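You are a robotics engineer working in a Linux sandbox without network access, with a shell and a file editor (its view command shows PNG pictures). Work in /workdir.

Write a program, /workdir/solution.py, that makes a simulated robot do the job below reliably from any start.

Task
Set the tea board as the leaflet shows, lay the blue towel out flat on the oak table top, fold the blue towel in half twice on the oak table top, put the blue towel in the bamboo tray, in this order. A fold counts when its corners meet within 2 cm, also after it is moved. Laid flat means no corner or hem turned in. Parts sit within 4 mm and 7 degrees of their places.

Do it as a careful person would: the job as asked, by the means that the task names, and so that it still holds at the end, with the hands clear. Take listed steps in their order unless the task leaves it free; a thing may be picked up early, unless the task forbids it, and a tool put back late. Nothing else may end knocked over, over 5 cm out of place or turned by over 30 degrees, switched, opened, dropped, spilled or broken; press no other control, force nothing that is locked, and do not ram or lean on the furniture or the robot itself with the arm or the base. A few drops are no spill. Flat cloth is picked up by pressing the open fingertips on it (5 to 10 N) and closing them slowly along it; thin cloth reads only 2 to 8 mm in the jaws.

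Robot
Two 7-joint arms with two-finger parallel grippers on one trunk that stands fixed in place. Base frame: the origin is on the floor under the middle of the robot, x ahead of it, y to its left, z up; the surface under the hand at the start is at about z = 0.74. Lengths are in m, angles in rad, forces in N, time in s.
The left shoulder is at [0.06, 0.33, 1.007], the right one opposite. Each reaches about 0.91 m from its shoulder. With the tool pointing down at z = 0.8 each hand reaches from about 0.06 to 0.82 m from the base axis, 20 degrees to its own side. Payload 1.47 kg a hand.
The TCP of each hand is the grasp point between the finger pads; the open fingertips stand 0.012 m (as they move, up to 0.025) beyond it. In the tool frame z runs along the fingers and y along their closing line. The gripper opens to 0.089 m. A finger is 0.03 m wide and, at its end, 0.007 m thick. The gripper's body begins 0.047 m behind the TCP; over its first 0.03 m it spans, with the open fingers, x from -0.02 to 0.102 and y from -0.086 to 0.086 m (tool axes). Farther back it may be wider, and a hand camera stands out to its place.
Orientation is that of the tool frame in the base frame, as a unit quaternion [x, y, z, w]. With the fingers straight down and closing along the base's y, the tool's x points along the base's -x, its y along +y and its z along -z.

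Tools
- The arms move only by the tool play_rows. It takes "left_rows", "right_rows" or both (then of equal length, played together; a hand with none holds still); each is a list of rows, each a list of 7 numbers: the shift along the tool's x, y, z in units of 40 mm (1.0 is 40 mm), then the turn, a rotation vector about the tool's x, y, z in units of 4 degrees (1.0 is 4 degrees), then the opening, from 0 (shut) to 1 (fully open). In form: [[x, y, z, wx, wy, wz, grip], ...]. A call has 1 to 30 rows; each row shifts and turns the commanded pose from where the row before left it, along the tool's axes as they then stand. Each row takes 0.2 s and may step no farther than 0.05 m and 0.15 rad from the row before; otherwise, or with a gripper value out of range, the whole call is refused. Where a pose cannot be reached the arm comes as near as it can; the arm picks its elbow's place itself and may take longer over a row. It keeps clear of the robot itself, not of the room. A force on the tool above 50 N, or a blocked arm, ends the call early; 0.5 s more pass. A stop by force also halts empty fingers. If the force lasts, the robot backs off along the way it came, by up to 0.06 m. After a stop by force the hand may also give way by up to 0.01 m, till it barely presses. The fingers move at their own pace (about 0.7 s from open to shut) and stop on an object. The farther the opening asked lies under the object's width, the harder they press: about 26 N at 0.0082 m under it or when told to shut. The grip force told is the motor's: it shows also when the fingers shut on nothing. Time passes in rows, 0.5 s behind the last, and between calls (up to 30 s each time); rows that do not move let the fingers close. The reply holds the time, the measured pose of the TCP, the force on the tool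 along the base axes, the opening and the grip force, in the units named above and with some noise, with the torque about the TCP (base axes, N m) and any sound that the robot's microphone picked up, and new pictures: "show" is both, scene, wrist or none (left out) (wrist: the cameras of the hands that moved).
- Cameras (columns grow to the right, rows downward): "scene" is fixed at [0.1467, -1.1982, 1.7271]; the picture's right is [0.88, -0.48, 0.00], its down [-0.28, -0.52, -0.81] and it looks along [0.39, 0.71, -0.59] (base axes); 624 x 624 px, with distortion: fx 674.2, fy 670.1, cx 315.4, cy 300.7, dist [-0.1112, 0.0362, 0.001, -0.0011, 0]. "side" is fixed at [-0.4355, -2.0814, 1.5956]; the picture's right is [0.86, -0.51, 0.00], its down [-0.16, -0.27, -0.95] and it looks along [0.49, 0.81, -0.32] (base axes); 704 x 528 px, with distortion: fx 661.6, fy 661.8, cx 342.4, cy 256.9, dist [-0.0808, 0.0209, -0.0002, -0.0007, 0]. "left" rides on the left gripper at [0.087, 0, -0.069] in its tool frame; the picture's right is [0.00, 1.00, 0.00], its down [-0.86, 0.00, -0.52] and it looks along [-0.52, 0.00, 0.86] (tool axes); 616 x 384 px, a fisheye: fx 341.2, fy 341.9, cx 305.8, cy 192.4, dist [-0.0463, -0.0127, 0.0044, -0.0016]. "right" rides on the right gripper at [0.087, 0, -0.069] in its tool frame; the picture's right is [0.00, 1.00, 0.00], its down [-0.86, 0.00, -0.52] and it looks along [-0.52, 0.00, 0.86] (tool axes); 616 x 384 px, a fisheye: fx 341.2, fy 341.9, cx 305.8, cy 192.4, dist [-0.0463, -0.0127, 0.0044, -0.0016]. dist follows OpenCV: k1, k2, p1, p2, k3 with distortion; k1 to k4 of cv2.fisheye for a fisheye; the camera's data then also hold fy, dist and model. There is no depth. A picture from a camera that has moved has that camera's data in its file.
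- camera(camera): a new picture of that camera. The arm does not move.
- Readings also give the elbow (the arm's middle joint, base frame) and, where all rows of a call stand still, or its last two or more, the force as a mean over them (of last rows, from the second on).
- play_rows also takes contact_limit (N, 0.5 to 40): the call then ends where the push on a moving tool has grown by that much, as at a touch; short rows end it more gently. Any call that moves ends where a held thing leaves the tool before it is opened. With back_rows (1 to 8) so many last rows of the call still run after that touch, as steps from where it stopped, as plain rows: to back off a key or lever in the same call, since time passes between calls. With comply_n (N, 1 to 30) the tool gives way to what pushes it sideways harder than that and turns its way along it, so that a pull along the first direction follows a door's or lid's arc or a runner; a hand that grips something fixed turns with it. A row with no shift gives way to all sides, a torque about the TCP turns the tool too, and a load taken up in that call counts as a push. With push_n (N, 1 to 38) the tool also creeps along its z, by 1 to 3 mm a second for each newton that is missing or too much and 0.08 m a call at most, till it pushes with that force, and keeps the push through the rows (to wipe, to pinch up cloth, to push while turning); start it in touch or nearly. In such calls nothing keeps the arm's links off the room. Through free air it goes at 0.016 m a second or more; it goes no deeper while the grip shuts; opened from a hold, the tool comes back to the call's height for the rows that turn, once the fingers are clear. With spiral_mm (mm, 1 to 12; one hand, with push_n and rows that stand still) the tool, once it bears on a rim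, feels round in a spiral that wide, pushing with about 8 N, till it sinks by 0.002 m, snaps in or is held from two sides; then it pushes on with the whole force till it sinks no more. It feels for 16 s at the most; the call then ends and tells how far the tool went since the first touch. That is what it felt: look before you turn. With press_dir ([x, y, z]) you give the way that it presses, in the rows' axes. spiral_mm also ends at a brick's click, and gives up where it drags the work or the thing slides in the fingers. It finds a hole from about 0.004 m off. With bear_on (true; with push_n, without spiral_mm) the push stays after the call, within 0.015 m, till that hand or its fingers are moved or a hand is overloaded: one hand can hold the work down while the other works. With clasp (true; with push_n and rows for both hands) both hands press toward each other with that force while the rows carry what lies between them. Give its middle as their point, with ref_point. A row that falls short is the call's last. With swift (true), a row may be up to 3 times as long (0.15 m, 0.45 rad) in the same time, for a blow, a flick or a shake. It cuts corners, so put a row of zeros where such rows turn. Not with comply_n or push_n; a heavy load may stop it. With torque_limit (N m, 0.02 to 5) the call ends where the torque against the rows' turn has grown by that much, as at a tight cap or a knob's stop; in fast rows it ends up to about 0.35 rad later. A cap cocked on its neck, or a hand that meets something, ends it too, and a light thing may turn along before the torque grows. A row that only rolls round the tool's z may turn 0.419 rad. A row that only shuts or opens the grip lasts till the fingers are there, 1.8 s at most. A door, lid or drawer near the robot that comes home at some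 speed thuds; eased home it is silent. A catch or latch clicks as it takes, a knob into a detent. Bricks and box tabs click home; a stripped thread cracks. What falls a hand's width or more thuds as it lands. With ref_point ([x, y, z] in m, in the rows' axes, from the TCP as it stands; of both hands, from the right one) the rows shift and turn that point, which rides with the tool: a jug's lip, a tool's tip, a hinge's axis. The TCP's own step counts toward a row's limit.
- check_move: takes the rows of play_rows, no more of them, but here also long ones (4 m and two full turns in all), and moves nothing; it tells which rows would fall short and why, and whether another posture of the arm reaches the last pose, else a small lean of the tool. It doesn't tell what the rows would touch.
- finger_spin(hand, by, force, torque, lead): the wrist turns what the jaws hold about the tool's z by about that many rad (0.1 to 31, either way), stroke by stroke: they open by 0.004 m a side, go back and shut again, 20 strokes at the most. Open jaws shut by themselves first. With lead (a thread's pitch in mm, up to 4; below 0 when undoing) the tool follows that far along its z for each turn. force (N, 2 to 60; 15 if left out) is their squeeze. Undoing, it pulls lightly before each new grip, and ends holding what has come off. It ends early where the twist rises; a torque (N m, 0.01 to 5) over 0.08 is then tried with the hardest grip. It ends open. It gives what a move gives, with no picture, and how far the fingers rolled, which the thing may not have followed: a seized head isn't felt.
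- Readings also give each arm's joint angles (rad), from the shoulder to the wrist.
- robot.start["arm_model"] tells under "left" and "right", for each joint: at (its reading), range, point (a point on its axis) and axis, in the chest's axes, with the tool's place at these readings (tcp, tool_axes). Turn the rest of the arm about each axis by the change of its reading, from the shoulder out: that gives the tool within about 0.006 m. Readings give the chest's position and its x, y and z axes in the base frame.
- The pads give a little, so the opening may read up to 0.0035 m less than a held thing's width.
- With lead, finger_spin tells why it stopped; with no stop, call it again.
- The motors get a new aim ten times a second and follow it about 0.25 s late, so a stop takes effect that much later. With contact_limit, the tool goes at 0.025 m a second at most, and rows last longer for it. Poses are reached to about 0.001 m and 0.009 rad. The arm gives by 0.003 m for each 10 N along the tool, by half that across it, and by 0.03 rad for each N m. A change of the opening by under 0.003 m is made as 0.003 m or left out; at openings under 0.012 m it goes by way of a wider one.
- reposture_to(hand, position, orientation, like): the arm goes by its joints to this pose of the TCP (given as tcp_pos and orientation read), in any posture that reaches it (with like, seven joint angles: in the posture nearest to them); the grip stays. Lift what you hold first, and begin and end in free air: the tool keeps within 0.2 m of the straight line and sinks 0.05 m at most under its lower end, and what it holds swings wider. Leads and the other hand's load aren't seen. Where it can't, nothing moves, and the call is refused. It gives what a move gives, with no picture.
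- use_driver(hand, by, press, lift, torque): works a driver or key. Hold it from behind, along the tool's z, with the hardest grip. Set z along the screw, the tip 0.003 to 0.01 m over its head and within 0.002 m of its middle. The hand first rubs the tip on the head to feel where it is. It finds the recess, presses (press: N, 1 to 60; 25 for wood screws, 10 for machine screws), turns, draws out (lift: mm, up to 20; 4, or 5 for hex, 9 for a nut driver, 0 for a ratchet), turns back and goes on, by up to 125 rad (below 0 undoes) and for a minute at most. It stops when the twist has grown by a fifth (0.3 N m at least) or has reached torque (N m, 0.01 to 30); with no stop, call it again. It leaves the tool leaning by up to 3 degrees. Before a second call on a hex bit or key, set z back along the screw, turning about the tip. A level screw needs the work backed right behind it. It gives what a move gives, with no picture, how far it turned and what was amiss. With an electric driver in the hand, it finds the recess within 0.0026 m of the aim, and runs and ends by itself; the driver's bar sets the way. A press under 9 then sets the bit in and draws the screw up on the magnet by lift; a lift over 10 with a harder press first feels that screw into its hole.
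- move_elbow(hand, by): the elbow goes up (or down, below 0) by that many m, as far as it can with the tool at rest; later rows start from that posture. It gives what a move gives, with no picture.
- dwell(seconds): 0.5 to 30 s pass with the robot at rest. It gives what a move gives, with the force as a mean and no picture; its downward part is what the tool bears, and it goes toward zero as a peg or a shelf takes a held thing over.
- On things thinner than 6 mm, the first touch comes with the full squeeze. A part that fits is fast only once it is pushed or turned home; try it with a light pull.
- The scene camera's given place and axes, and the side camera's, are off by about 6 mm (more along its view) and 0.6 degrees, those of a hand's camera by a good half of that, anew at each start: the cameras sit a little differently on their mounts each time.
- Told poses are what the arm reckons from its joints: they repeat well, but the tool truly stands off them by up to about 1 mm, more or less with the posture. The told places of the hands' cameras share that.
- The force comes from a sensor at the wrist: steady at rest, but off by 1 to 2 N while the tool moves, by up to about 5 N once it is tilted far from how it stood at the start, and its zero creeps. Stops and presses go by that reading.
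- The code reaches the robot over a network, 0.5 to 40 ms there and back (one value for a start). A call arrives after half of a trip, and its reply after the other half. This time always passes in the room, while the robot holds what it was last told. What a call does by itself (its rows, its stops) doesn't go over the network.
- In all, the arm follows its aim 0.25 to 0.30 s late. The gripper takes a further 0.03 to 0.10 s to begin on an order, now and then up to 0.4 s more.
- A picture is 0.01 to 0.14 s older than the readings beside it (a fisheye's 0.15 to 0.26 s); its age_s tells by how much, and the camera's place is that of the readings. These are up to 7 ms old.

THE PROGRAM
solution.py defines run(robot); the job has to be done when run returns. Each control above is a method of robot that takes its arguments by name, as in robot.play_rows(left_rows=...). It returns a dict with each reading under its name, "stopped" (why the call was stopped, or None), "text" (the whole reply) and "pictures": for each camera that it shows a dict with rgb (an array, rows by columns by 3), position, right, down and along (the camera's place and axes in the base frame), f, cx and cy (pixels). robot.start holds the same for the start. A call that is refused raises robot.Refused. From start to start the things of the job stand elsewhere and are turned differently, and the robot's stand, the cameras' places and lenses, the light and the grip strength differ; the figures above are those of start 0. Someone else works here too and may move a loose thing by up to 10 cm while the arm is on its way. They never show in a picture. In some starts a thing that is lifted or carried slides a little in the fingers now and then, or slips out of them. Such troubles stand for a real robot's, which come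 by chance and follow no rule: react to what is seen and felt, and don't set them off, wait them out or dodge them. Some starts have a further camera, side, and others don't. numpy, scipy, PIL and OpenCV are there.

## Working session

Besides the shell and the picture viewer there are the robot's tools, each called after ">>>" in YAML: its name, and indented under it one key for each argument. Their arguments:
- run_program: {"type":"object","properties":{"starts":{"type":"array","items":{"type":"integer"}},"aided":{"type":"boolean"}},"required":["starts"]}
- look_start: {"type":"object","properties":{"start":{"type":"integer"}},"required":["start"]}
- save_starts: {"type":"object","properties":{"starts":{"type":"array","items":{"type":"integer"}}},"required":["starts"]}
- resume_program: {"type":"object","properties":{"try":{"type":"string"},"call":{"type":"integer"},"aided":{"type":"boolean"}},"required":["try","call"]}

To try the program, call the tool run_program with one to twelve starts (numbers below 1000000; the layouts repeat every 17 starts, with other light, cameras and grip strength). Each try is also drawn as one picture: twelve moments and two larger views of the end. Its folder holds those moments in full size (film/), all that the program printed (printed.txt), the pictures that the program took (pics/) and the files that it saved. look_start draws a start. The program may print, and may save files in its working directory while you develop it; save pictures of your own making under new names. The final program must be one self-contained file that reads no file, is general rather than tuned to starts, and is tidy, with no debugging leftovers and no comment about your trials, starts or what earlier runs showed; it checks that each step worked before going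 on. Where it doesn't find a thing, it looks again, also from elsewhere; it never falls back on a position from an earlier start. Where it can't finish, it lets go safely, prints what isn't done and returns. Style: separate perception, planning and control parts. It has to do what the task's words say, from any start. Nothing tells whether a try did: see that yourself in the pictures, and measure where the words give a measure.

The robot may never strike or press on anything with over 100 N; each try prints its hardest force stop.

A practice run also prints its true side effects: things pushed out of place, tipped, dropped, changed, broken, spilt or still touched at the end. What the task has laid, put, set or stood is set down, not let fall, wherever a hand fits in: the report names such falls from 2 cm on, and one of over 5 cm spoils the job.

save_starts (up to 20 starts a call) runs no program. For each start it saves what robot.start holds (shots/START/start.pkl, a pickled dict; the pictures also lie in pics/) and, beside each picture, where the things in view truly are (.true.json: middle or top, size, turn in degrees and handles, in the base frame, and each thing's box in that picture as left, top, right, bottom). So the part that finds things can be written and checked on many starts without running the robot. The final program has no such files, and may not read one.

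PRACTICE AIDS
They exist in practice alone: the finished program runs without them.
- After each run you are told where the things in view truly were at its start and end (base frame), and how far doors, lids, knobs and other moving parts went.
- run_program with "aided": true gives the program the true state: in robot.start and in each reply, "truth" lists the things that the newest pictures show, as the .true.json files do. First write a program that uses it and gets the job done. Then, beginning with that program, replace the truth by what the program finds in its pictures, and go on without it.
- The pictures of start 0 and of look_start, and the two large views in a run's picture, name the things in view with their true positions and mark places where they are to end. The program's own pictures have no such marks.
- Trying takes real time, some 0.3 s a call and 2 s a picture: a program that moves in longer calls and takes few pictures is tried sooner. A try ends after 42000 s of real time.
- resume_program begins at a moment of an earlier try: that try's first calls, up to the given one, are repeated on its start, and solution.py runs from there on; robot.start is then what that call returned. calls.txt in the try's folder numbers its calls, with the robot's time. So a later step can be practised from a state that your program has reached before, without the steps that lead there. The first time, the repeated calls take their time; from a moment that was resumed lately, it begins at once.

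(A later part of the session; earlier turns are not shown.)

```bash
cd /workdir && ls && wc -l parts/*.py dev/*.py
```

```text
dev
parts
pics
runs
shots
solution.py
start0
   15 parts/00_head.py
   85 parts/10_geometry.py
   75 parts/20_view.py
  256 parts/22_tea_sight.py
   57 parts/24_table_sight.py
  134 parts/40_plan.py
   80 parts/50_control.py
   43 parts/60_station.py
  267 parts/70_tea.py
   31 dev/base0.py
   23 dev/cam.py
   25 dev/dbg.py
   37 dev/exp1.py
    9 dev/exp2.py
   19 dev/kites.py
   13 dev/lib.py
   13 dev/mont.py
   38 dev/wrap.py
 1220 total
```

```bash
cd /workdir && cat parts/00_head.py parts/10_geometry.py parts/20_view.py
```

```text
"""Set the tea board, then spread the towel, fold it twice and put it in the tray.

The file has four parts: geometry, perception (pictures -> places), planning
(places -> poses) and control (poses -> motion), followed by the job itself.
Lengths are in metres, angles in radians, places in the robot's base frame.
"""
import itertools
import math
from dataclasses import dataclass, field, replace

import cv2
import numpy as np
from scipy import ndimage, optimize
from scipy.spatial.transform import Rotation


# ---------------------------------------------------------------- geometry

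TOOL_DOWN = np.diag([-1.0, 1.0, -1.0])
CAMERA_IN_TOOL = np.array([0.087, 0.0, -0.069])
CAMERA_TILT = 0.54                  # between the hand camera's axis and the fingers
MAX_OPENING = 0.089
SHOULDER = {"left": np.array([0.06, 0.33, 1.007]), "right": np.array([0.06, -0.33, 1.007])}
OTHER = {"left": "right", "right": "left"}
UP = np.array([0.0, 0.0, 1.0])


def norm(v):
    return float(np.linalg.norm(v))


def unit(v):
    return np.asarray(v, float) / max(norm(v), 1e-9)


def heading(angle):
    return np.array([math.cos(angle), math.sin(angle)])


def angle_of(v):
    return math.atan2(v[1], v[0])


def left_of(v):
    return np.array([-v[1], v[0]])


def wrap(angle, period=2 * math.pi):
    return (angle + period / 2) % period - period / 2


def turned(points, angle):
    c, s = math.cos(angle), math.sin(angle)
    return np.asarray(points, float) @ np.array([[c, s], [-s, c]])


def at(xy, z):
    """Points of the plane, lifted to the height z."""
    xy = np.asarray(xy, float)[..., :2]
    return np.concatenate([xy, np.broadcast_to(z, xy.shape[:-1])[..., None]], -1)


@dataclass
class Pose:
    """A tool pose. With no lean the fingers point down; yaw is not wrapped.

    At yaw 0 the jaws close along y and the camera is on the robot's side.
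    lean is the way that the fingers swing out, its length the angle.
    """
    p: np.ndarray
    yaw: float
    lean: np.ndarray = field(default_factory=lambda: np.zeros(2))

    @property
    def axes(self):
        swing = Rotation.from_rotvec([self.lean[1], -self.lean[0], 0.0])
        return (swing * Rotation.from_euler("z", self.yaw)).as_matrix() @ TOOL_DOWN

    @staticmethod
    def from_axes(p, axes, yaw_near):
        lean = unit(axes[:2, 2]) * math.acos(np.clip(-axes[2, 2], -1, 1))
        twist = Pose(p, 0.0, lean).axes.T @ axes
        yaw = -math.atan2(twist[1, 0], twist[0, 0])
        return Pose(np.array(p, float), yaw_near + wrap(yaw - yaw_near), lean)

    def toward(self, other, t):
        return Pose(self.p + t * (other.p - self.p), self.yaw + t * (other.yaw - self.yaw),
                    self.lean + t * (other.lean - self.lean))

    def at_height(self, z):
        return replace(self, p=at(self.p, z))

    def shifted(self, by):
        return replace(self, p=self.p + by)


def finger_reach(opening):
    """How far the fingertips stand beyond the TCP; they swing out as they close."""
    return float(np.interp(opening, [0.0, 0.03, 0.05, 0.07, MAX_OPENING], [0.025, 0.0248, 0.0228, 0.0185, 0.012]))


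# ---------------------------------------------------------------- perception: pictures

class View:
    """One picture of a hand camera, with its lens model and colours relative to the oak."""

    def __init__(self, picture, opening, mount=np.zeros(6)):
        u, _, vt = np.linalg.svd(np.array([picture[k] for k in ("right", "down", "along")], float))
        self.told_axes, self.told_place = u @ vt, np.array(picture["position"], float)
        self.focal = np.array([picture["f"], picture.get("fy", picture["f"])])
        self.middle = np.array([picture["cx"], picture["cy"]])
        self.lens = np.array(picture["dist"], float)
        self.remount(mount)
        self.rgb = np.asarray(picture["rgb"], np.float32)
        self.clear = self._clear_of_fingers(opening)
        logs = np.log(cv2.GaussianBlur(self.rgb, (0, 0), 0.6) + 6)
        tones = np.dstack([logs[..., 1], logs[..., 0] - logs[..., 1], logs[..., 1] - logs[..., 2]])
        self.tones = (tones - self._oak_tone(tones)).astype(np.float32)

    def remount(self, mount):
        """Corrects the told place by a shift and a turn along the camera's own axes."""
        self.place = self.told_place + mount[:3] @ self.told_axes
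        self.axes = Rotation.from_rotvec(mount[3:]).as_matrix() @ self.told_axes

    def project(self, points):
        return self._through_lens((np.asarray(points, float) - self.place) @ self.axes.T)

    def sample(self, points, image=None):
        """The tones (lightness, red over green, green over blue) at points, and which are in view."""
        pixels = self.project(points).astype(np.float32)
        shape = pixels.shape[:-1]
        grid = pixels.reshape(-1, shape[-1] if shape else 1, 2)
        image = self.tones if image is None else image
        values = cv2.remap(image, grid, None, cv2.INTER_LINEAR, borderMode=cv2.BORDER_REPLICATE)
        seen = cv2.remap(self.clear, grid, None, cv2.INTER_NEAREST)
        return values.reshape(shape + image.shape[2:]), seen.reshape(shape) > 0

    def slide_to(self, points, z):
        """Moves points along their lines of sight to the height z."""
        rays = np.asarray(points, float) - self.place
        return self.place + rays * ((z - self.place[2]) / rays[..., 2])[..., None]

    def _through_lens(self, q):
        r = np.maximum(np.hypot(q[..., 0], q[..., 1]), 1e-9)
        angle = np.minimum(np.arctan2(r, q[..., 2]), 1.4)
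        bent = angle * np.polyval([*self.lens[3::-1], 1.0], angle * angle)
        return q[..., :2] * (bent / r)[..., None] * self.focal + self.middle

    def _clear_of_fingers(self, opening):
        height, width = self.rgb.shape[:2]
        clear = np.zeros((height, width), np.uint8)
        clear[2:-2, 2:-2] = 1
        rows, columns = np.mgrid[:height, :width]
        clear[np.hypot(columns - self.middle[0], rows - self.middle[1]) > 335] = 0
        s, c = math.sin(CAMERA_TILT), math.cos(CAMERA_TILT)
        camera_axes = np.array([[0, 1, 0], [-c, 0, -s], [-s, 0, c]])
        tip = finger_reach(opening)
        for side in (-1, 1):
            for thick, low, high in ((0.009, tip + 0.002, tip - 0.03), (0.013, tip - 0.012, tip - 0.04),
                                     (0.03, tip - 0.032, tip - 0.07)):
                corners = np.array(list(itertools.product(
                    (-0.017, 0.018), side * (opening / 2 + np.array([-0.002, thick])), (low, high))))
                pixels = self._through_lens((corners - CAMERA_IN_TOOL) @ camera_axes.T)
                cv2.fillConvexPoly(clear, cv2.convexHull(np.round(pixels).astype(np.int32)), 0)
        return clear

    def _oak_tone(self, tones):
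        """The commonest strongly yellow-brown tone of the picture."""
        usable = tones[self.clear > 0][::7]
        warm = usable[(usable[:, 1] + usable[:, 2] > 0.3) & (usable[:, 2] > 0.5 * usable[:, 1])
                      & (usable[:, 1] > 0)]
        warm = warm if len(warm) > 100 else usable
        warm = warm[warm[:, 0] >= np.percentile(warm[:, 0], 30)]
        return np.median(warm[warm[:, 2] >= np.percentile(warm[:, 2], 30)], axis=0)
```

```bash
cd /workdir && cat parts/22_tea_sight.py
```

```text
# ---------------------------------------------------------------- perception: the tea set

def soft(x, width):
    return np.clip(0.5 + x / (2 * width), 0.0, 1.0)


def is_green(t):
    return soft(-0.2 - t[..., 1] + 0.5 * t[..., 2], 0.06)


def is_clay(t):
    return soft(t[..., 1] - 0.135, 0.04)


def is_grey(t):
    return soft(-0.1 - t[..., 1], 0.03) * soft(-0.17 - t[..., 2], 0.04) * (1 - is_green(t)) * (1 - is_blue(t))


def is_blue(t):
    return soft(-0.47 - t[..., 2], 0.05)


def is_dark_wood(t):
    return soft(-0.35 - t[..., 0], 0.15) * soft(t[..., 1] - 0.015, 0.025) * soft(-0.02 - t[..., 2], 0.03)


def is_oak(t):
    return soft(0.085 - abs(t[..., 1] - 0.01), 0.02) * soft(t[..., 2] + 0.11, 0.03) * soft(t[..., 0] + 0.9, 0.1)


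@dataclass(frozen=True, eq=False)
class Kind:
    """A round part. Rims are (radius, height, change of tone outward); bands are
    (inner radius, outer radius, colour test, weight) at the first rim's height."""
    name: str
    radius: float
    height: float
    rims: tuple
    bands: tuple
    grip_width: float
    grip_height: float      # of the fingertips, over the part's foot


LIGHTER, DARKER = (1.0, 0.0, 0.0), (-1.0, 0.0, 0.0)
POT = Kind("teapot", 0.043, 0.064, ((0.024, 0.064, LIGHTER), (0.0313, 0.064, DARKER)),
           ((0.0, 0.036, is_clay, 1.0), (0.0, 0.02, lambda t: soft(-1.05 - t[..., 0], 0.3), 0.3)), 0.086, 0.012)
INFUSER = Kind("infuser", 0.030, 0.038, ((0.0297, 0.038, (0.0, 1.5, 1.5)), (0.0214, 0.038, LIGHTER)),
               ((0.02, 0.028, is_grey, 1.0), (0.033, 0.037, is_grey, -0.8)), 0.059, 0.029)
LID = Kind("lid", 0.029, 0.032, ((0.0294, 0.0085, (0.3, -2.5, 1.0)),),
           ((0.0, 0.026, is_clay, 1.0), (0.034, 0.039, is_clay, -0.8)), 0.014, 0.019)
CUP = Kind("cup", 0.024, 0.041, ((0.0207, 0.041, LIGHTER),),
           ((0.0, 0.021, is_green, 1.0), (0.03, 0.034, is_green, -0.5)), 0.048, 0.017)

BOARD_SIZE = np.array([0.259, 0.155])
BOARD_TOP, RING_TOP = 0.012, 0.017
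POT_SEAT = np.array([-0.0685, 0.0])
CUP_SEATS = np.array([[0.0225, -0.0364], [0.0225, 0.0364], [0.089, -0.0364], [0.089, 0.0364]])
RINGS = [(POT_SEAT, 0.0317, 0.0376)] + [(seat, 0.0169, 0.023) for seat in CUP_SEATS]


@dataclass
class Thing:
    kind: Kind
    foot: np.ndarray        # the middle of its underside
    quality: float = 0.0
    spout: float = 0.0      # the teapot's only: the way that it points


@dataclass
class Board:
    middle: np.ndarray      # on the table
    yaw: float              # from the teapot's seat toward the cups' seats
    quality: float = 0.0

    def point(self, local, height=BOARD_TOP):
        return at(self.middle[:2] + turned(local, self.yaw), self.middle[2] + height)


def spokes(count):
    angles = np.arange(count) * 2 * math.pi / count
    return np.stack([np.cos(angles), np.sin(angles)], -1)


def plane_grid(low, high, step):
    xs, ys = np.arange(low[0], high[0], step), np.arange(low[1], high[1], step)
    return np.stack(np.meshgrid(xs, ys, indexing="ij"), -1)


def part_outline(kind, foot, count=48):
    """Points on a part's rims, their outward normals and the changes of tone across them."""
    out = spokes(count)
    return (np.vstack([foot + at(out * radius, z) for radius, z, _ in kind.rims]),
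            np.vstack([at(out, 0.0)] * len(kind.rims)),
            np.vstack([np.tile(change, (count, 1)) for _, _, change in kind.rims]))


def board_outline(board, eye, rings=RINGS):
    """Like part_outline; a wall that faces the eye ends at its foot, any other at its top."""
    pieces = []
    for seat, inner, outer in rings:
        out = spokes(32)
        pieces.append((seat + out * inner, -out, BOARD_TOP, RING_TOP, DARKER))
        pieces.append((seat + out * outer, out, BOARD_TOP, RING_TOP, DARKER))
    for out in spokes(4):
        along = np.linspace(-0.45, 0.45, 20)[:, None] * left_of(out)
        pieces.append(((out / 2 + along) * BOARD_SIZE, np.tile(out, (20, 1)), 0.0, BOARD_TOP, LIGHTER))
    points, normals, changes = [], [], []
    for local, out, low, high, change in pieces:
        rim, normal = board.point(local, high), at(turned(out, board.yaw), 0.0)
        rim[np.sum((eye - rim) * normal, 1) > 0, 2] -= high - low
        points.append(rim)
        normals.append(normal)
        changes.append(np.tile(change, (len(rim), 1)))
    return np.vstack(points), np.vstack(normals), np.vstack(changes)


def find_edges(view, outline, reach):
    """The sharpest fitting edge along each normal: which points have one, its pixel, the
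    normal in the picture, and how many points are in view."""
    points, normals, changes = outline
    across = view.project(points + normals * 0.001) - view.project(points - normals * 0.001)
    step = 0.002 * 0.5 / max(np.median(np.linalg.norm(across, axis=1)), 0.2)
    count = int(reach / step) + 4
    offsets = np.arange(-count, count + 1) * step
    tones, seen = view.sample(points[:, None] + normals[:, None] * offsets[:, None])
    level = np.einsum("nkc,nc->nk", tones, changes)
    slope = (level[:, 4:] - level[:, :-4]) * (seen[:, 4:] & seen[:, :-4])
    best = np.argmax(slope[:, 1:-1], 1) + 1
    a, b, c = (slope[np.arange(len(best)), best + k] for k in (-1, 0, 1))
    shift = offsets[best + 2] + step * np.clip((a - c) / np.minimum(2 * (a - 2 * b + c), -1e-6), -0.5, 0.5)
    in_view = seen[:, count - 3:count + 4].all(1)
    found = np.flatnonzero(in_view & (b > 0.06) & (b >= a) & (b >= c))
    pixels = view.project(points + normals * shift[:, None])
    tangents = np.cross(UP, normals) * 0.001
    along = view.project(points + tangents) - view.project(points - tangents)
    across = np.stack([along[:, 1], -along[:, 0]], -1) / np.linalg.norm(along, axis=1)[:, None]
    return found, pixels[found], across[found], int(in_view.sum())


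def fit_outline(views, outline_of, guess, spread, reaches=(0.005, 0.002)):
    """Fits the values behind outline_of(values, view) to the edges in the views. spread is how
    far each may stray from the guess. Returns them, and the share of the outline that fits."""
    guess, spread = np.asarray(guess, float), np.asarray(spread, float)
    values, quality = guess, 0.0
    for reach in reaches:
        edges = [find_edges(view, outline_of(values, view), reach) for view in views]

        def misses(trial):
            parts = []
            for view, (found, pixels, across, _) in zip(views, edges):
                points = outline_of(trial, view)[0][found]
                parts.append(np.sum((view.project(points) - pixels) * across, 1))
            return np.concatenate(parts)

        if sum(len(e[0]) for e in edges) < 12:
            return guess, 0.0
        steps = optimize.least_squares(lambda s: np.append(misses(guess + s * spread), 0.3 * s),
                                       (values - guess) / spread, loss="cauchy", f_scale=0.6,
                                       max_nfev=15, xtol=1e-3, ftol=1e-3).x
        values = guess + steps * spread
        whole = len(views) * len(outline_of(values, views[0])[0])
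        quality = np.sum(abs(misses(values)) < 1.3) / max(sum(e[3] for e in edges), 0.45 * whole)
    return values, float(quality)


def fit_part(view, kind, foot, slack=0.0002, reaches=(0.005, 0.002)):
    """The part's exact place near foot; slack is how unsure its height is."""
    foot, quality = fit_outline([view], lambda f, _: part_outline(kind, f), foot, (0.01, 0.01, slack), reaches)
    return Thing(kind, foot, quality)


def find_parts(view, kind, z, low, high, most=4):
    """Parts of a kind that stand at the height z within a rectangle, the clearest first."""
    step = 0.002
    grid = plane_grid(np.subtract(low, 0.04), np.add(high, 0.04), step)
    tones, seen = view.sample(at(grid, z + kind.rims[0][1]))
    radius = np.linalg.norm(plane_grid((-0.04, -0.04), (0.041, 0.041), step), axis=-1)
    score = np.zeros(seen.shape, np.float32)
    for inner, outer, test, weight in kind.bands:
        band = ((radius >= inner) & (radius <= outer)).astype(np.float32)
        hits = cv2.filter2D((test(tones) * seen).astype(np.float32), -1, band / band.sum())
        score += weight * hits
    peaks = np.argwhere((score == ndimage.maximum_filter(score, 15)) & (score > 0.45))
    things = []
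    for i, j in sorted(peaks, key=lambda ij: -score[tuple(ij)])[:most + 6]:
        thing = fit_part(view, kind, at(grid[i, j], z), reaches=(0.009, 0.005, 0.002))
        inside = np.all(thing.foot[:2] >= low) and np.all(thing.foot[:2] <= high)
        if inside and thing.quality > 0.62 and all(norm(thing.foot - t.foot) > 0.03 for t in things):
            things.append(thing)
    return sorted(things, key=lambda t: -t.quality)[:most]


SPOUT_LINE = np.array([[0.048, 0.030], [0.053, 0.034], [0.058, 0.039], [0.061, 0.044], [0.064, 0.050], [0.066, 0.054]])
HANDLE_LINE = np.array([[0.046, 0.046], [0.052, 0.047], [0.058, 0.046], [0.063, 0.041], [0.065, 0.034],
                        [0.063, 0.026], [0.058, 0.021], [0.052, 0.020]])


def find_spout(views, foot):
    """The way that the teapot's spout points, and by how much it beats the opposite way."""
    line = np.vstack([SPOUT_LINE, HANDLE_LINE * [-1, 1]])
    ways = spokes(360)
    points = foot + at(ways[:, None] * line[:, :1], np.broadcast_to(line[:, 1], (360, len(line))))
    aside = at(np.stack([-ways[:, 1], ways[:, 0]], -1), 0.0)[:, None] * 0.008
    scores = np.zeros(360)
    for view in views:
        tones, seen = view.sample(points)
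        redness = np.clip(tones[..., 1] - 0.3 * tones[..., 2], 0.05, 0.3) / 0.25
        sight = points - view.place
        beside = np.cross(sight / np.linalg.norm(sight, axis=-1, keepdims=True), foot + 0.032 * UP - points)
        weight = seen * (np.linalg.norm(beside, axis=-1) > 0.043)
        scores += np.sum((redness - 0.7) * weight, 1) / len(line)
    scores = ndimage.gaussian_filter1d(scores, 2, mode="wrap")
    best = int(np.argmax(scores))
    rival = max(scores[(best + k) % 360] for k in range(30, 331))
    return wrap(math.radians(best)), float(scores[best] - rival)


def fit_board(views, board, rings=RINGS, reaches=(0.004, 0.002)):
    def outline(values, view):
        return board_outline(Board(at(values[:2], board.middle[2]), values[2]), view.place, rings)

    values, quality = fit_outline(views, outline, (*board.middle[:2], board.yaw), (0.01, 0.01, 0.05), reaches)
    return Board(at(values[:2], board.middle[2]), values[2], quality)


def find_board(view, z, low, high, rings=RINGS):
    """The board within a rectangle, or None. Dark wood gives its outline, the rings its front."""
    step = 0.003
    grid = plane_grid(np.subtract(low, 0.16), np.add(high, 0.16), step)
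    tones, seen = view.sample(at(grid, z + BOARD_TOP))
    wood = ((is_dark_wood(tones) * (1 - is_clay(tones)) - 0.8 * is_oak(tones) - is_grey(tones)) * seen).astype(np.float32)
    patch = plane_grid((-0.159, -0.159), (0.16, 0.16), step)
    candidates = []
    for yaw in np.radians(np.arange(0, 180, 4)):
        beyond = np.max(abs(turned(patch, -yaw)) - BOARD_SIZE / 2, -1)
        kernel = (beyond < 0) * (1.0 + 2.0 * (beyond > -0.012)) - 3.0 * ((beyond > 0) & (beyond < 0.012))
        score = cv2.filter2D(wood, -1, kernel.astype(np.float32), borderType=cv2.BORDER_CONSTANT)
        i, j = np.unravel_index(np.argmax(score), score.shape)
        candidates.append((score[i, j], grid[i, j], yaw))
    _, middle, yaw = max(candidates, key=lambda c: c[0])
    boards = [fit_board([view], Board(at(middle, z), yaw + flip), rings, (0.008, 0.004, 0.002)) for flip in (0, math.pi)]
    best = max(boards, key=lambda b: b.quality)
    return best if best.quality > 0.55 else None


def calibrate(views, board):
    """The camera's true seat on its mount and the board's place, from views of it from all round."""
    def outline(values, view):
        view.remount(values[4:])
        return board_outline(Board(values[:3], values[3]), view.place)

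    spread = (0.01, 0.01, 0.002, 0.05) + (0.003,) * 3 + (0.006,) * 3
    values, quality = fit_outline(views, outline, (*board.middle, board.yaw, *np.zeros(6)), spread, (0.005, 0.004, 0.002))
    return values[4:], Board(values[:3], values[3], quality)
```

```bash
cd /workdir && cat parts/24_table_sight.py parts/40_plan.py parts/50_control.py
```

```text
# ---------------------------------------------------------------- perception: the table

MAP_LOW, MAP_HIGH, MAP_STEP = (0.1, -0.8), (1.05, 0.8), 0.005
MAP_GRID = plane_grid(MAP_LOW, MAP_HIGH, MAP_STEP)


def biggest_patch(mask):
    labels, count = ndimage.label(mask)
    return labels == 1 + np.argmax(np.bincount(labels.ravel())[1:]) if count else mask


class TableMap:
    """Where bare table top has been seen, and where something else."""

    def __init__(self):
        self.top = np.zeros(MAP_GRID.shape[:2], bool)
        self.seen = np.zeros_like(self.top)

    def add(self, view, z):
        tones, seen = view.sample(at(MAP_GRID, z))
        seen &= np.linalg.norm(MAP_GRID - view.place[:2], axis=-1) < 1.3 * (view.place[2] - z)
        self.top |= biggest_patch(ndimage.binary_opening((is_oak(tones) > 0.5) & seen, np.ones((3, 3))))
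        self.seen |= seen

    def surface(self):
        """The table top with the gaps closed that things on it leave."""
        padded = np.pad(biggest_patch(self.top), 12)
        closed = ndimage.binary_closing(padded, np.ones((21, 21)))
        return ndimage.binary_fill_holes(closed)[12:-12, 12:-12]

    def backdrop(self, z):
        """Points of what leans at the far side of the table: the leaflet, or the wall."""
        surface, points = self.surface(), []
        rises = np.arange(0.0, 0.28, 0.015)
        for j in range(0, surface.shape[1], 2):
            on = np.flatnonzero(surface[:, j])
            if len(on) < 30:
                continue
            ends = np.flatnonzero(~surface[:, j] & self.seen[:, j] & (np.arange(len(surface)) > on[29]))
            if len(ends):
                points.append(at(MAP_GRID[ends[0], j] + rises[:, None] * [0.48, 0.0], z + rises))
        return np.vstack(points) if points else np.zeros((0, 3))


def towel_points(views, z):
    """Points over the towel, as high as a crumpled one may stand."""
    blue, bare = np.zeros(MAP_GRID.shape[:2], bool), np.zeros(MAP_GRID.shape[:2], bool)
    for view in views:
        tones, seen = view.sample(at(MAP_GRID, z + 0.01))
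        blue |= seen & (is_blue(tones) > 0.5)
        bare |= seen & (is_oak(tones) > 0.5)
    cloth = ndimage.binary_closing(blue & ~bare, np.ones((3, 3)))
    cloth = biggest_patch(ndimage.binary_opening(cloth, np.ones((3, 3))))
    heights = np.minimum(0.06, 0.01 + 2.0 * MAP_STEP * ndimage.distance_transform_edt(cloth))
    return at(MAP_GRID[cloth], z + heights[cloth])


# ---------------------------------------------------------------- planning: room for the hand

def body_points(thing):
    """Points on a part's outside."""
    kind, rim = thing.kind, spokes(20)
    if kind is POT:
        line = np.vstack([SPOUT_LINE + [0.004, 0.003], (HANDLE_LINE + [0.004, 0.003]) * [-1, 1]])
        levels = ((0.035, 0.012), (0.043, 0.025), (0.041, 0.042), (0.032, 0.064), (0.015, 0.064))
        extra = [at(line[:, :1] * heading(thing.spout), line[:, 1])]
    elif kind is LID:
        levels, extra = ((0.029, 0.009), (0.018, 0.015), (0.007, 0.032)), []
    else:
        levels = [(kind.radius, kind.height * share) for share in (0.4, 0.7, 1.0)] + [(0.012, kind.height)]
        extra = []
    return thing.foot + np.vstack([at(rim * radius, z) for radius, z in levels] + extra)


def board_points(board):
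    local = plane_grid(-BOARD_SIZE / 2, BOARD_SIZE / 2 + 0.001, 0.01295).reshape(-1, 2)
    rings = [board.point(seat + spokes(20) * outer, RING_TOP) for seat, _, outer in RINGS]
    return np.vstack([board.point(local)] + rings)


def hand_boxes(opening):
    """The hand as boxes (low and high corner) in the tool's frame, for its side toward +y."""
    tip, half = finger_reach(opening), opening / 2
    return np.array([[[-0.015, half, tip - 0.014], [0.015, half + 0.007, tip]],
                     [[-0.015, half, tip - 0.036], [0.015, half + 0.011, tip - 0.014]],
                     [[-0.018, half, -0.047], [0.018, half + 0.03, tip - 0.036]],
                     [[-0.02, 0.0, -0.08], [0.04, max(0.06, half + 0.042), -0.047]],
                     [[0.04, 0.0, -0.12], [0.112, 0.027, -0.047]],
                     [[-0.07, 0.0, -0.26], [0.06, 0.06, -0.08]]])


def hand_room(pose, opening, clutter):
    """The least distance between the hand and any of the points."""
    local = (clutter[np.linalg.norm(clutter[:, :2] - pose.p[:2], axis=1) < 0.22] - pose.p) @ pose.axes
    local[:, 1] = abs(local[:, 1])
    boxes = hand_boxes(opening)
    outside = np.maximum(boxes[:, 0] - local[:, None], local[:, None] - boxes[:, 1])
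    gaps = np.linalg.norm(np.maximum(outside, 0), axis=-1) + np.minimum(outside.max(-1), 0)
    return float(gaps.min(initial=0.1))


def yaw_range(hand, place):
    """The yaws that the last joint allows with some to spare, over a place."""
    bearing = angle_of(place[:2] - SHOULDER[hand][:2])
    return (bearing - 5.5, bearing - 0.15) if hand == "right" else (bearing + 0.15, bearing + 5.5)


def arm_stretch(hand, pose):
    """How far the wrist is from the shoulder; the arm is straight at about 0.65."""
    along = pose.axes[:, 2]
    flange = pose.p - 0.247 * along - SHOULDER[hand]
    return norm(flange - 0.076 * unit(flange - (flange @ along) * along))


def looking_at(target, distance, yaw, tilt=CAMERA_TILT):
    """The pose from which the camera has the target in its middle; with the full tilt, from above."""
    pose = Pose(np.zeros(3), yaw, -heading(yaw) * tilt)
    sight = pose.axes @ [-math.sin(CAMERA_TILT), 0.0, math.cos(CAMERA_TILT)]
    return replace(pose, p=target - distance * sight - pose.axes @ CAMERA_IN_TOOL)


# ---------------------------------------------------------------- planning: moving a part

def approach_opening(kind):
    return min(MAX_OPENING, kind.grip_width + (0.02 if kind is LID else 0.012))


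def holding(kind, foot, yaw):
    return Pose(foot + UP * (kind.grip_height + finger_reach(kind.grip_width)), yaw)


def plan_grip(hand, thing, seat, spout, clutter, yaw_now):
    """The yaws at which to take a part and to set it on its seat."""
    kind, opening = thing.kind, approach_opening(thing.kind)

    def options(foot, yaws):
        low, high = yaw_range(hand, foot)
        return [(yaw, min(0.012, hand_room(holding(kind, foot, yaw), opening, clutter)))
                for yaw in yaws if low <= yaw <= high]

    if kind is POT:
        halves = np.arange(-3, 4) * math.pi
        pairs = [(a, b) for a in options(thing.foot, wrap(thing.spout) + halves)
                 for b in options(seat, wrap(spout) + halves)
                 if abs(wrap((b[0] - a[0]) - (spout - thing.spout))) < 0.01]
    else:
        yaws = np.radians(np.arange(-400, 401, 10))
        pairs = itertools.product(options(thing.foot, yaws), options(seat, yaws))
    take, put = max(pairs, key=lambda ab: 2000 * min(ab[0][1], ab[1][1]) + 500 * (ab[0][1] + ab[1][1])
                    - abs(ab[0][0] - ab[1][0]) - 0.7 * abs(ab[0][0] - yaw_now))
    return take[0], put[0]


def plan_carry(start, end, radius, clutter, surface):
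    """A way for a part's foot that keeps low: over the table, and round things rather than over them."""
    def height(a, b):
        span = b[:2] - a[:2]
        share = np.clip((clutter[:, :2] - a[:2]) @ span / max(span @ span, 1e-9), 0, 1)
        near = np.linalg.norm(clutter[:, :2] - a[:2] - share[:, None] * span, axis=1) < radius
        return max(start[2], clutter[near, 2].max(initial=0.0)) + 0.011

    def cost(way):
        legs = list(zip(way, way[1:]))
        return sum(norm(b[:2] - a[:2]) * (0.012 + height(a, b) - start[2]) for a, b in legs) + 0.0005 * len(legs)

    inland = ndimage.binary_erosion(surface, np.ones((17, 17)))[::5, ::5]
    stops = MAP_GRID[::5, ::5][inland]
    detour = np.linalg.norm(stops - start[:2], axis=1) + np.linalg.norm(stops - end[:2], axis=1)
    stops = stops[detour < norm(end[:2] - start[:2]) + 0.2]
    way = min([[start, end]] + [[start, at(stop, 0.0), end] for stop in stops], key=cost)
    heights = [height(a, b) for a, b in zip(way, way[1:])]
    heights[-1] = max(heights[-1], end[2])
    points = []
    for a, b, z in zip(way, way[1:], heights):
        points += [at(a, z), at(b, z)]
    return points


def keep_clear(poses, opening, clutter):
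    """Raises the level legs of a way until the hand has room all along them."""
    for i, (a, b) in enumerate(zip(poses, poses[1:])):
        if norm((b.p - a.p)[:2]) < 0.01:
            continue
        for _ in range(8):
            if all(hand_room(a.toward(b, t), opening, clutter) > 0.004 for t in np.linspace(0, 1, 16)):
                break
            a, b = a.shifted(0.01 * UP), b.shifted(0.01 * UP)
        poses[i], poses[i + 1] = a, b
    return poses


# ---------------------------------------------------------------- control

class Arms:
    """Turns poses into rows, and keeps the newest readings."""

    ROW_TIME = 0.2
    ROW_TURN = 0.14

    def __init__(self, robot):
        self.robot = robot
        self.reading = robot.start
        self.yaw = {"left": 0.0, "right": 0.0}
        self.grip = {hand: min(1.0, self.opening(hand) / MAX_OPENING) for hand in self.yaw}

    def pose(self, hand):
        axes = Rotation.from_quat(self.reading[hand + "_orientation"]).as_matrix()
        return Pose.from_axes(self.reading[hand + "_tcp_pos"], axes, self.yaw[hand])

    def opening(self, hand):
        return self.reading[hand + "_opening"]

    def force(self, hand):
        return np.array(self.reading[hand + "_force"])

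    def move(self, paths, speed=0.22, openings=None, rest=0, **options):
        """Takes the hands through their waypoints together; True if nothing stopped them."""
        tracks = {hand: [self.pose(hand)] for hand in paths}
        for goals in zip(*paths.values()):
            legs = [(tracks[hand][-1], goal) for hand, goal in zip(paths, goals)]
            count = max(self._rows_needed(a, b, speed) for a, b in legs)
            for hand, (a, b) in zip(paths, legs):
                tracks[hand] += [a.toward(b, (i + 1) / count) for i in range(count)]
        for hand, width in (openings or {}).items():
            self.grip[hand] = float(np.clip(width / MAX_OPENING, 0, 1))
        tracks = {hand: track + track[-1:] * rest for hand, track in tracks.items()}
        grips = {hand: [self.grip[hand]] * (len(track) - 1) for hand, track in tracks.items()}
        return self.play(tracks, grips, **options)

    def go(self, hand, *waypoints, opening=None, **options):
        openings = None if opening is None else {hand: opening}
        return self.move({hand: waypoints}, openings=openings, **options)

    def jaws(self, openings, rows=1, before=0, after=0, **options):
        """Changes the openings evenly over some rows, with the hands at rest."""
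        tracks, grips = {}, {}
        for hand, width in openings.items():
            first, last = self.grip[hand], float(np.clip(width / MAX_OPENING, 0, 1))
            grips[hand] = [first] * before + list(np.linspace(first, last, rows + 1)[1:]) + [last] * after
            tracks[hand] = [self.pose(hand)] * (len(grips[hand]) + 1)
            self.grip[hand] = last
        return self.play(tracks, grips, **options)

    def play(self, tracks, grips, **options):
        rows = {hand: [self._row(a, b, g) for a, b, g in zip(track, track[1:], grips[hand])]
                for hand, track in tracks.items()}
        total = len(next(iter(rows.values())))
        for first in range(0, total, 30):
            part = {hand + "_rows": r[first:first + 30] for hand, r in rows.items()}
            self.reading = self.robot.play_rows(**part, **options)
            for hand, track in tracks.items():
                here = self.pose(hand)
                nearest = min(track[first:first + 31], key=lambda q: norm(q.p - here.p)
                              + 0.1 * abs(wrap(q.yaw - here.yaw)))
                self.yaw[hand] = nearest.yaw
            if self.reading["stopped"]:
                return False
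        return True

    def _rows_needed(self, a, b, speed):
        turn = math.hypot(b.yaw - a.yaw, norm(b.lean - a.lean))
        return max(1, math.ceil(norm(b.p - a.p) / (speed * self.ROW_TIME) - 0.05),
                   math.ceil(turn / self.ROW_TURN))

    @staticmethod
    def _row(a, b, grip):
        shift = a.axes.T @ (b.p - a.p) / 0.04
        turn = Rotation.from_matrix(a.axes.T @ b.axes).as_rotvec() / math.radians(4)
        return [float(v) for v in (*shift, *turn, grip)]
```

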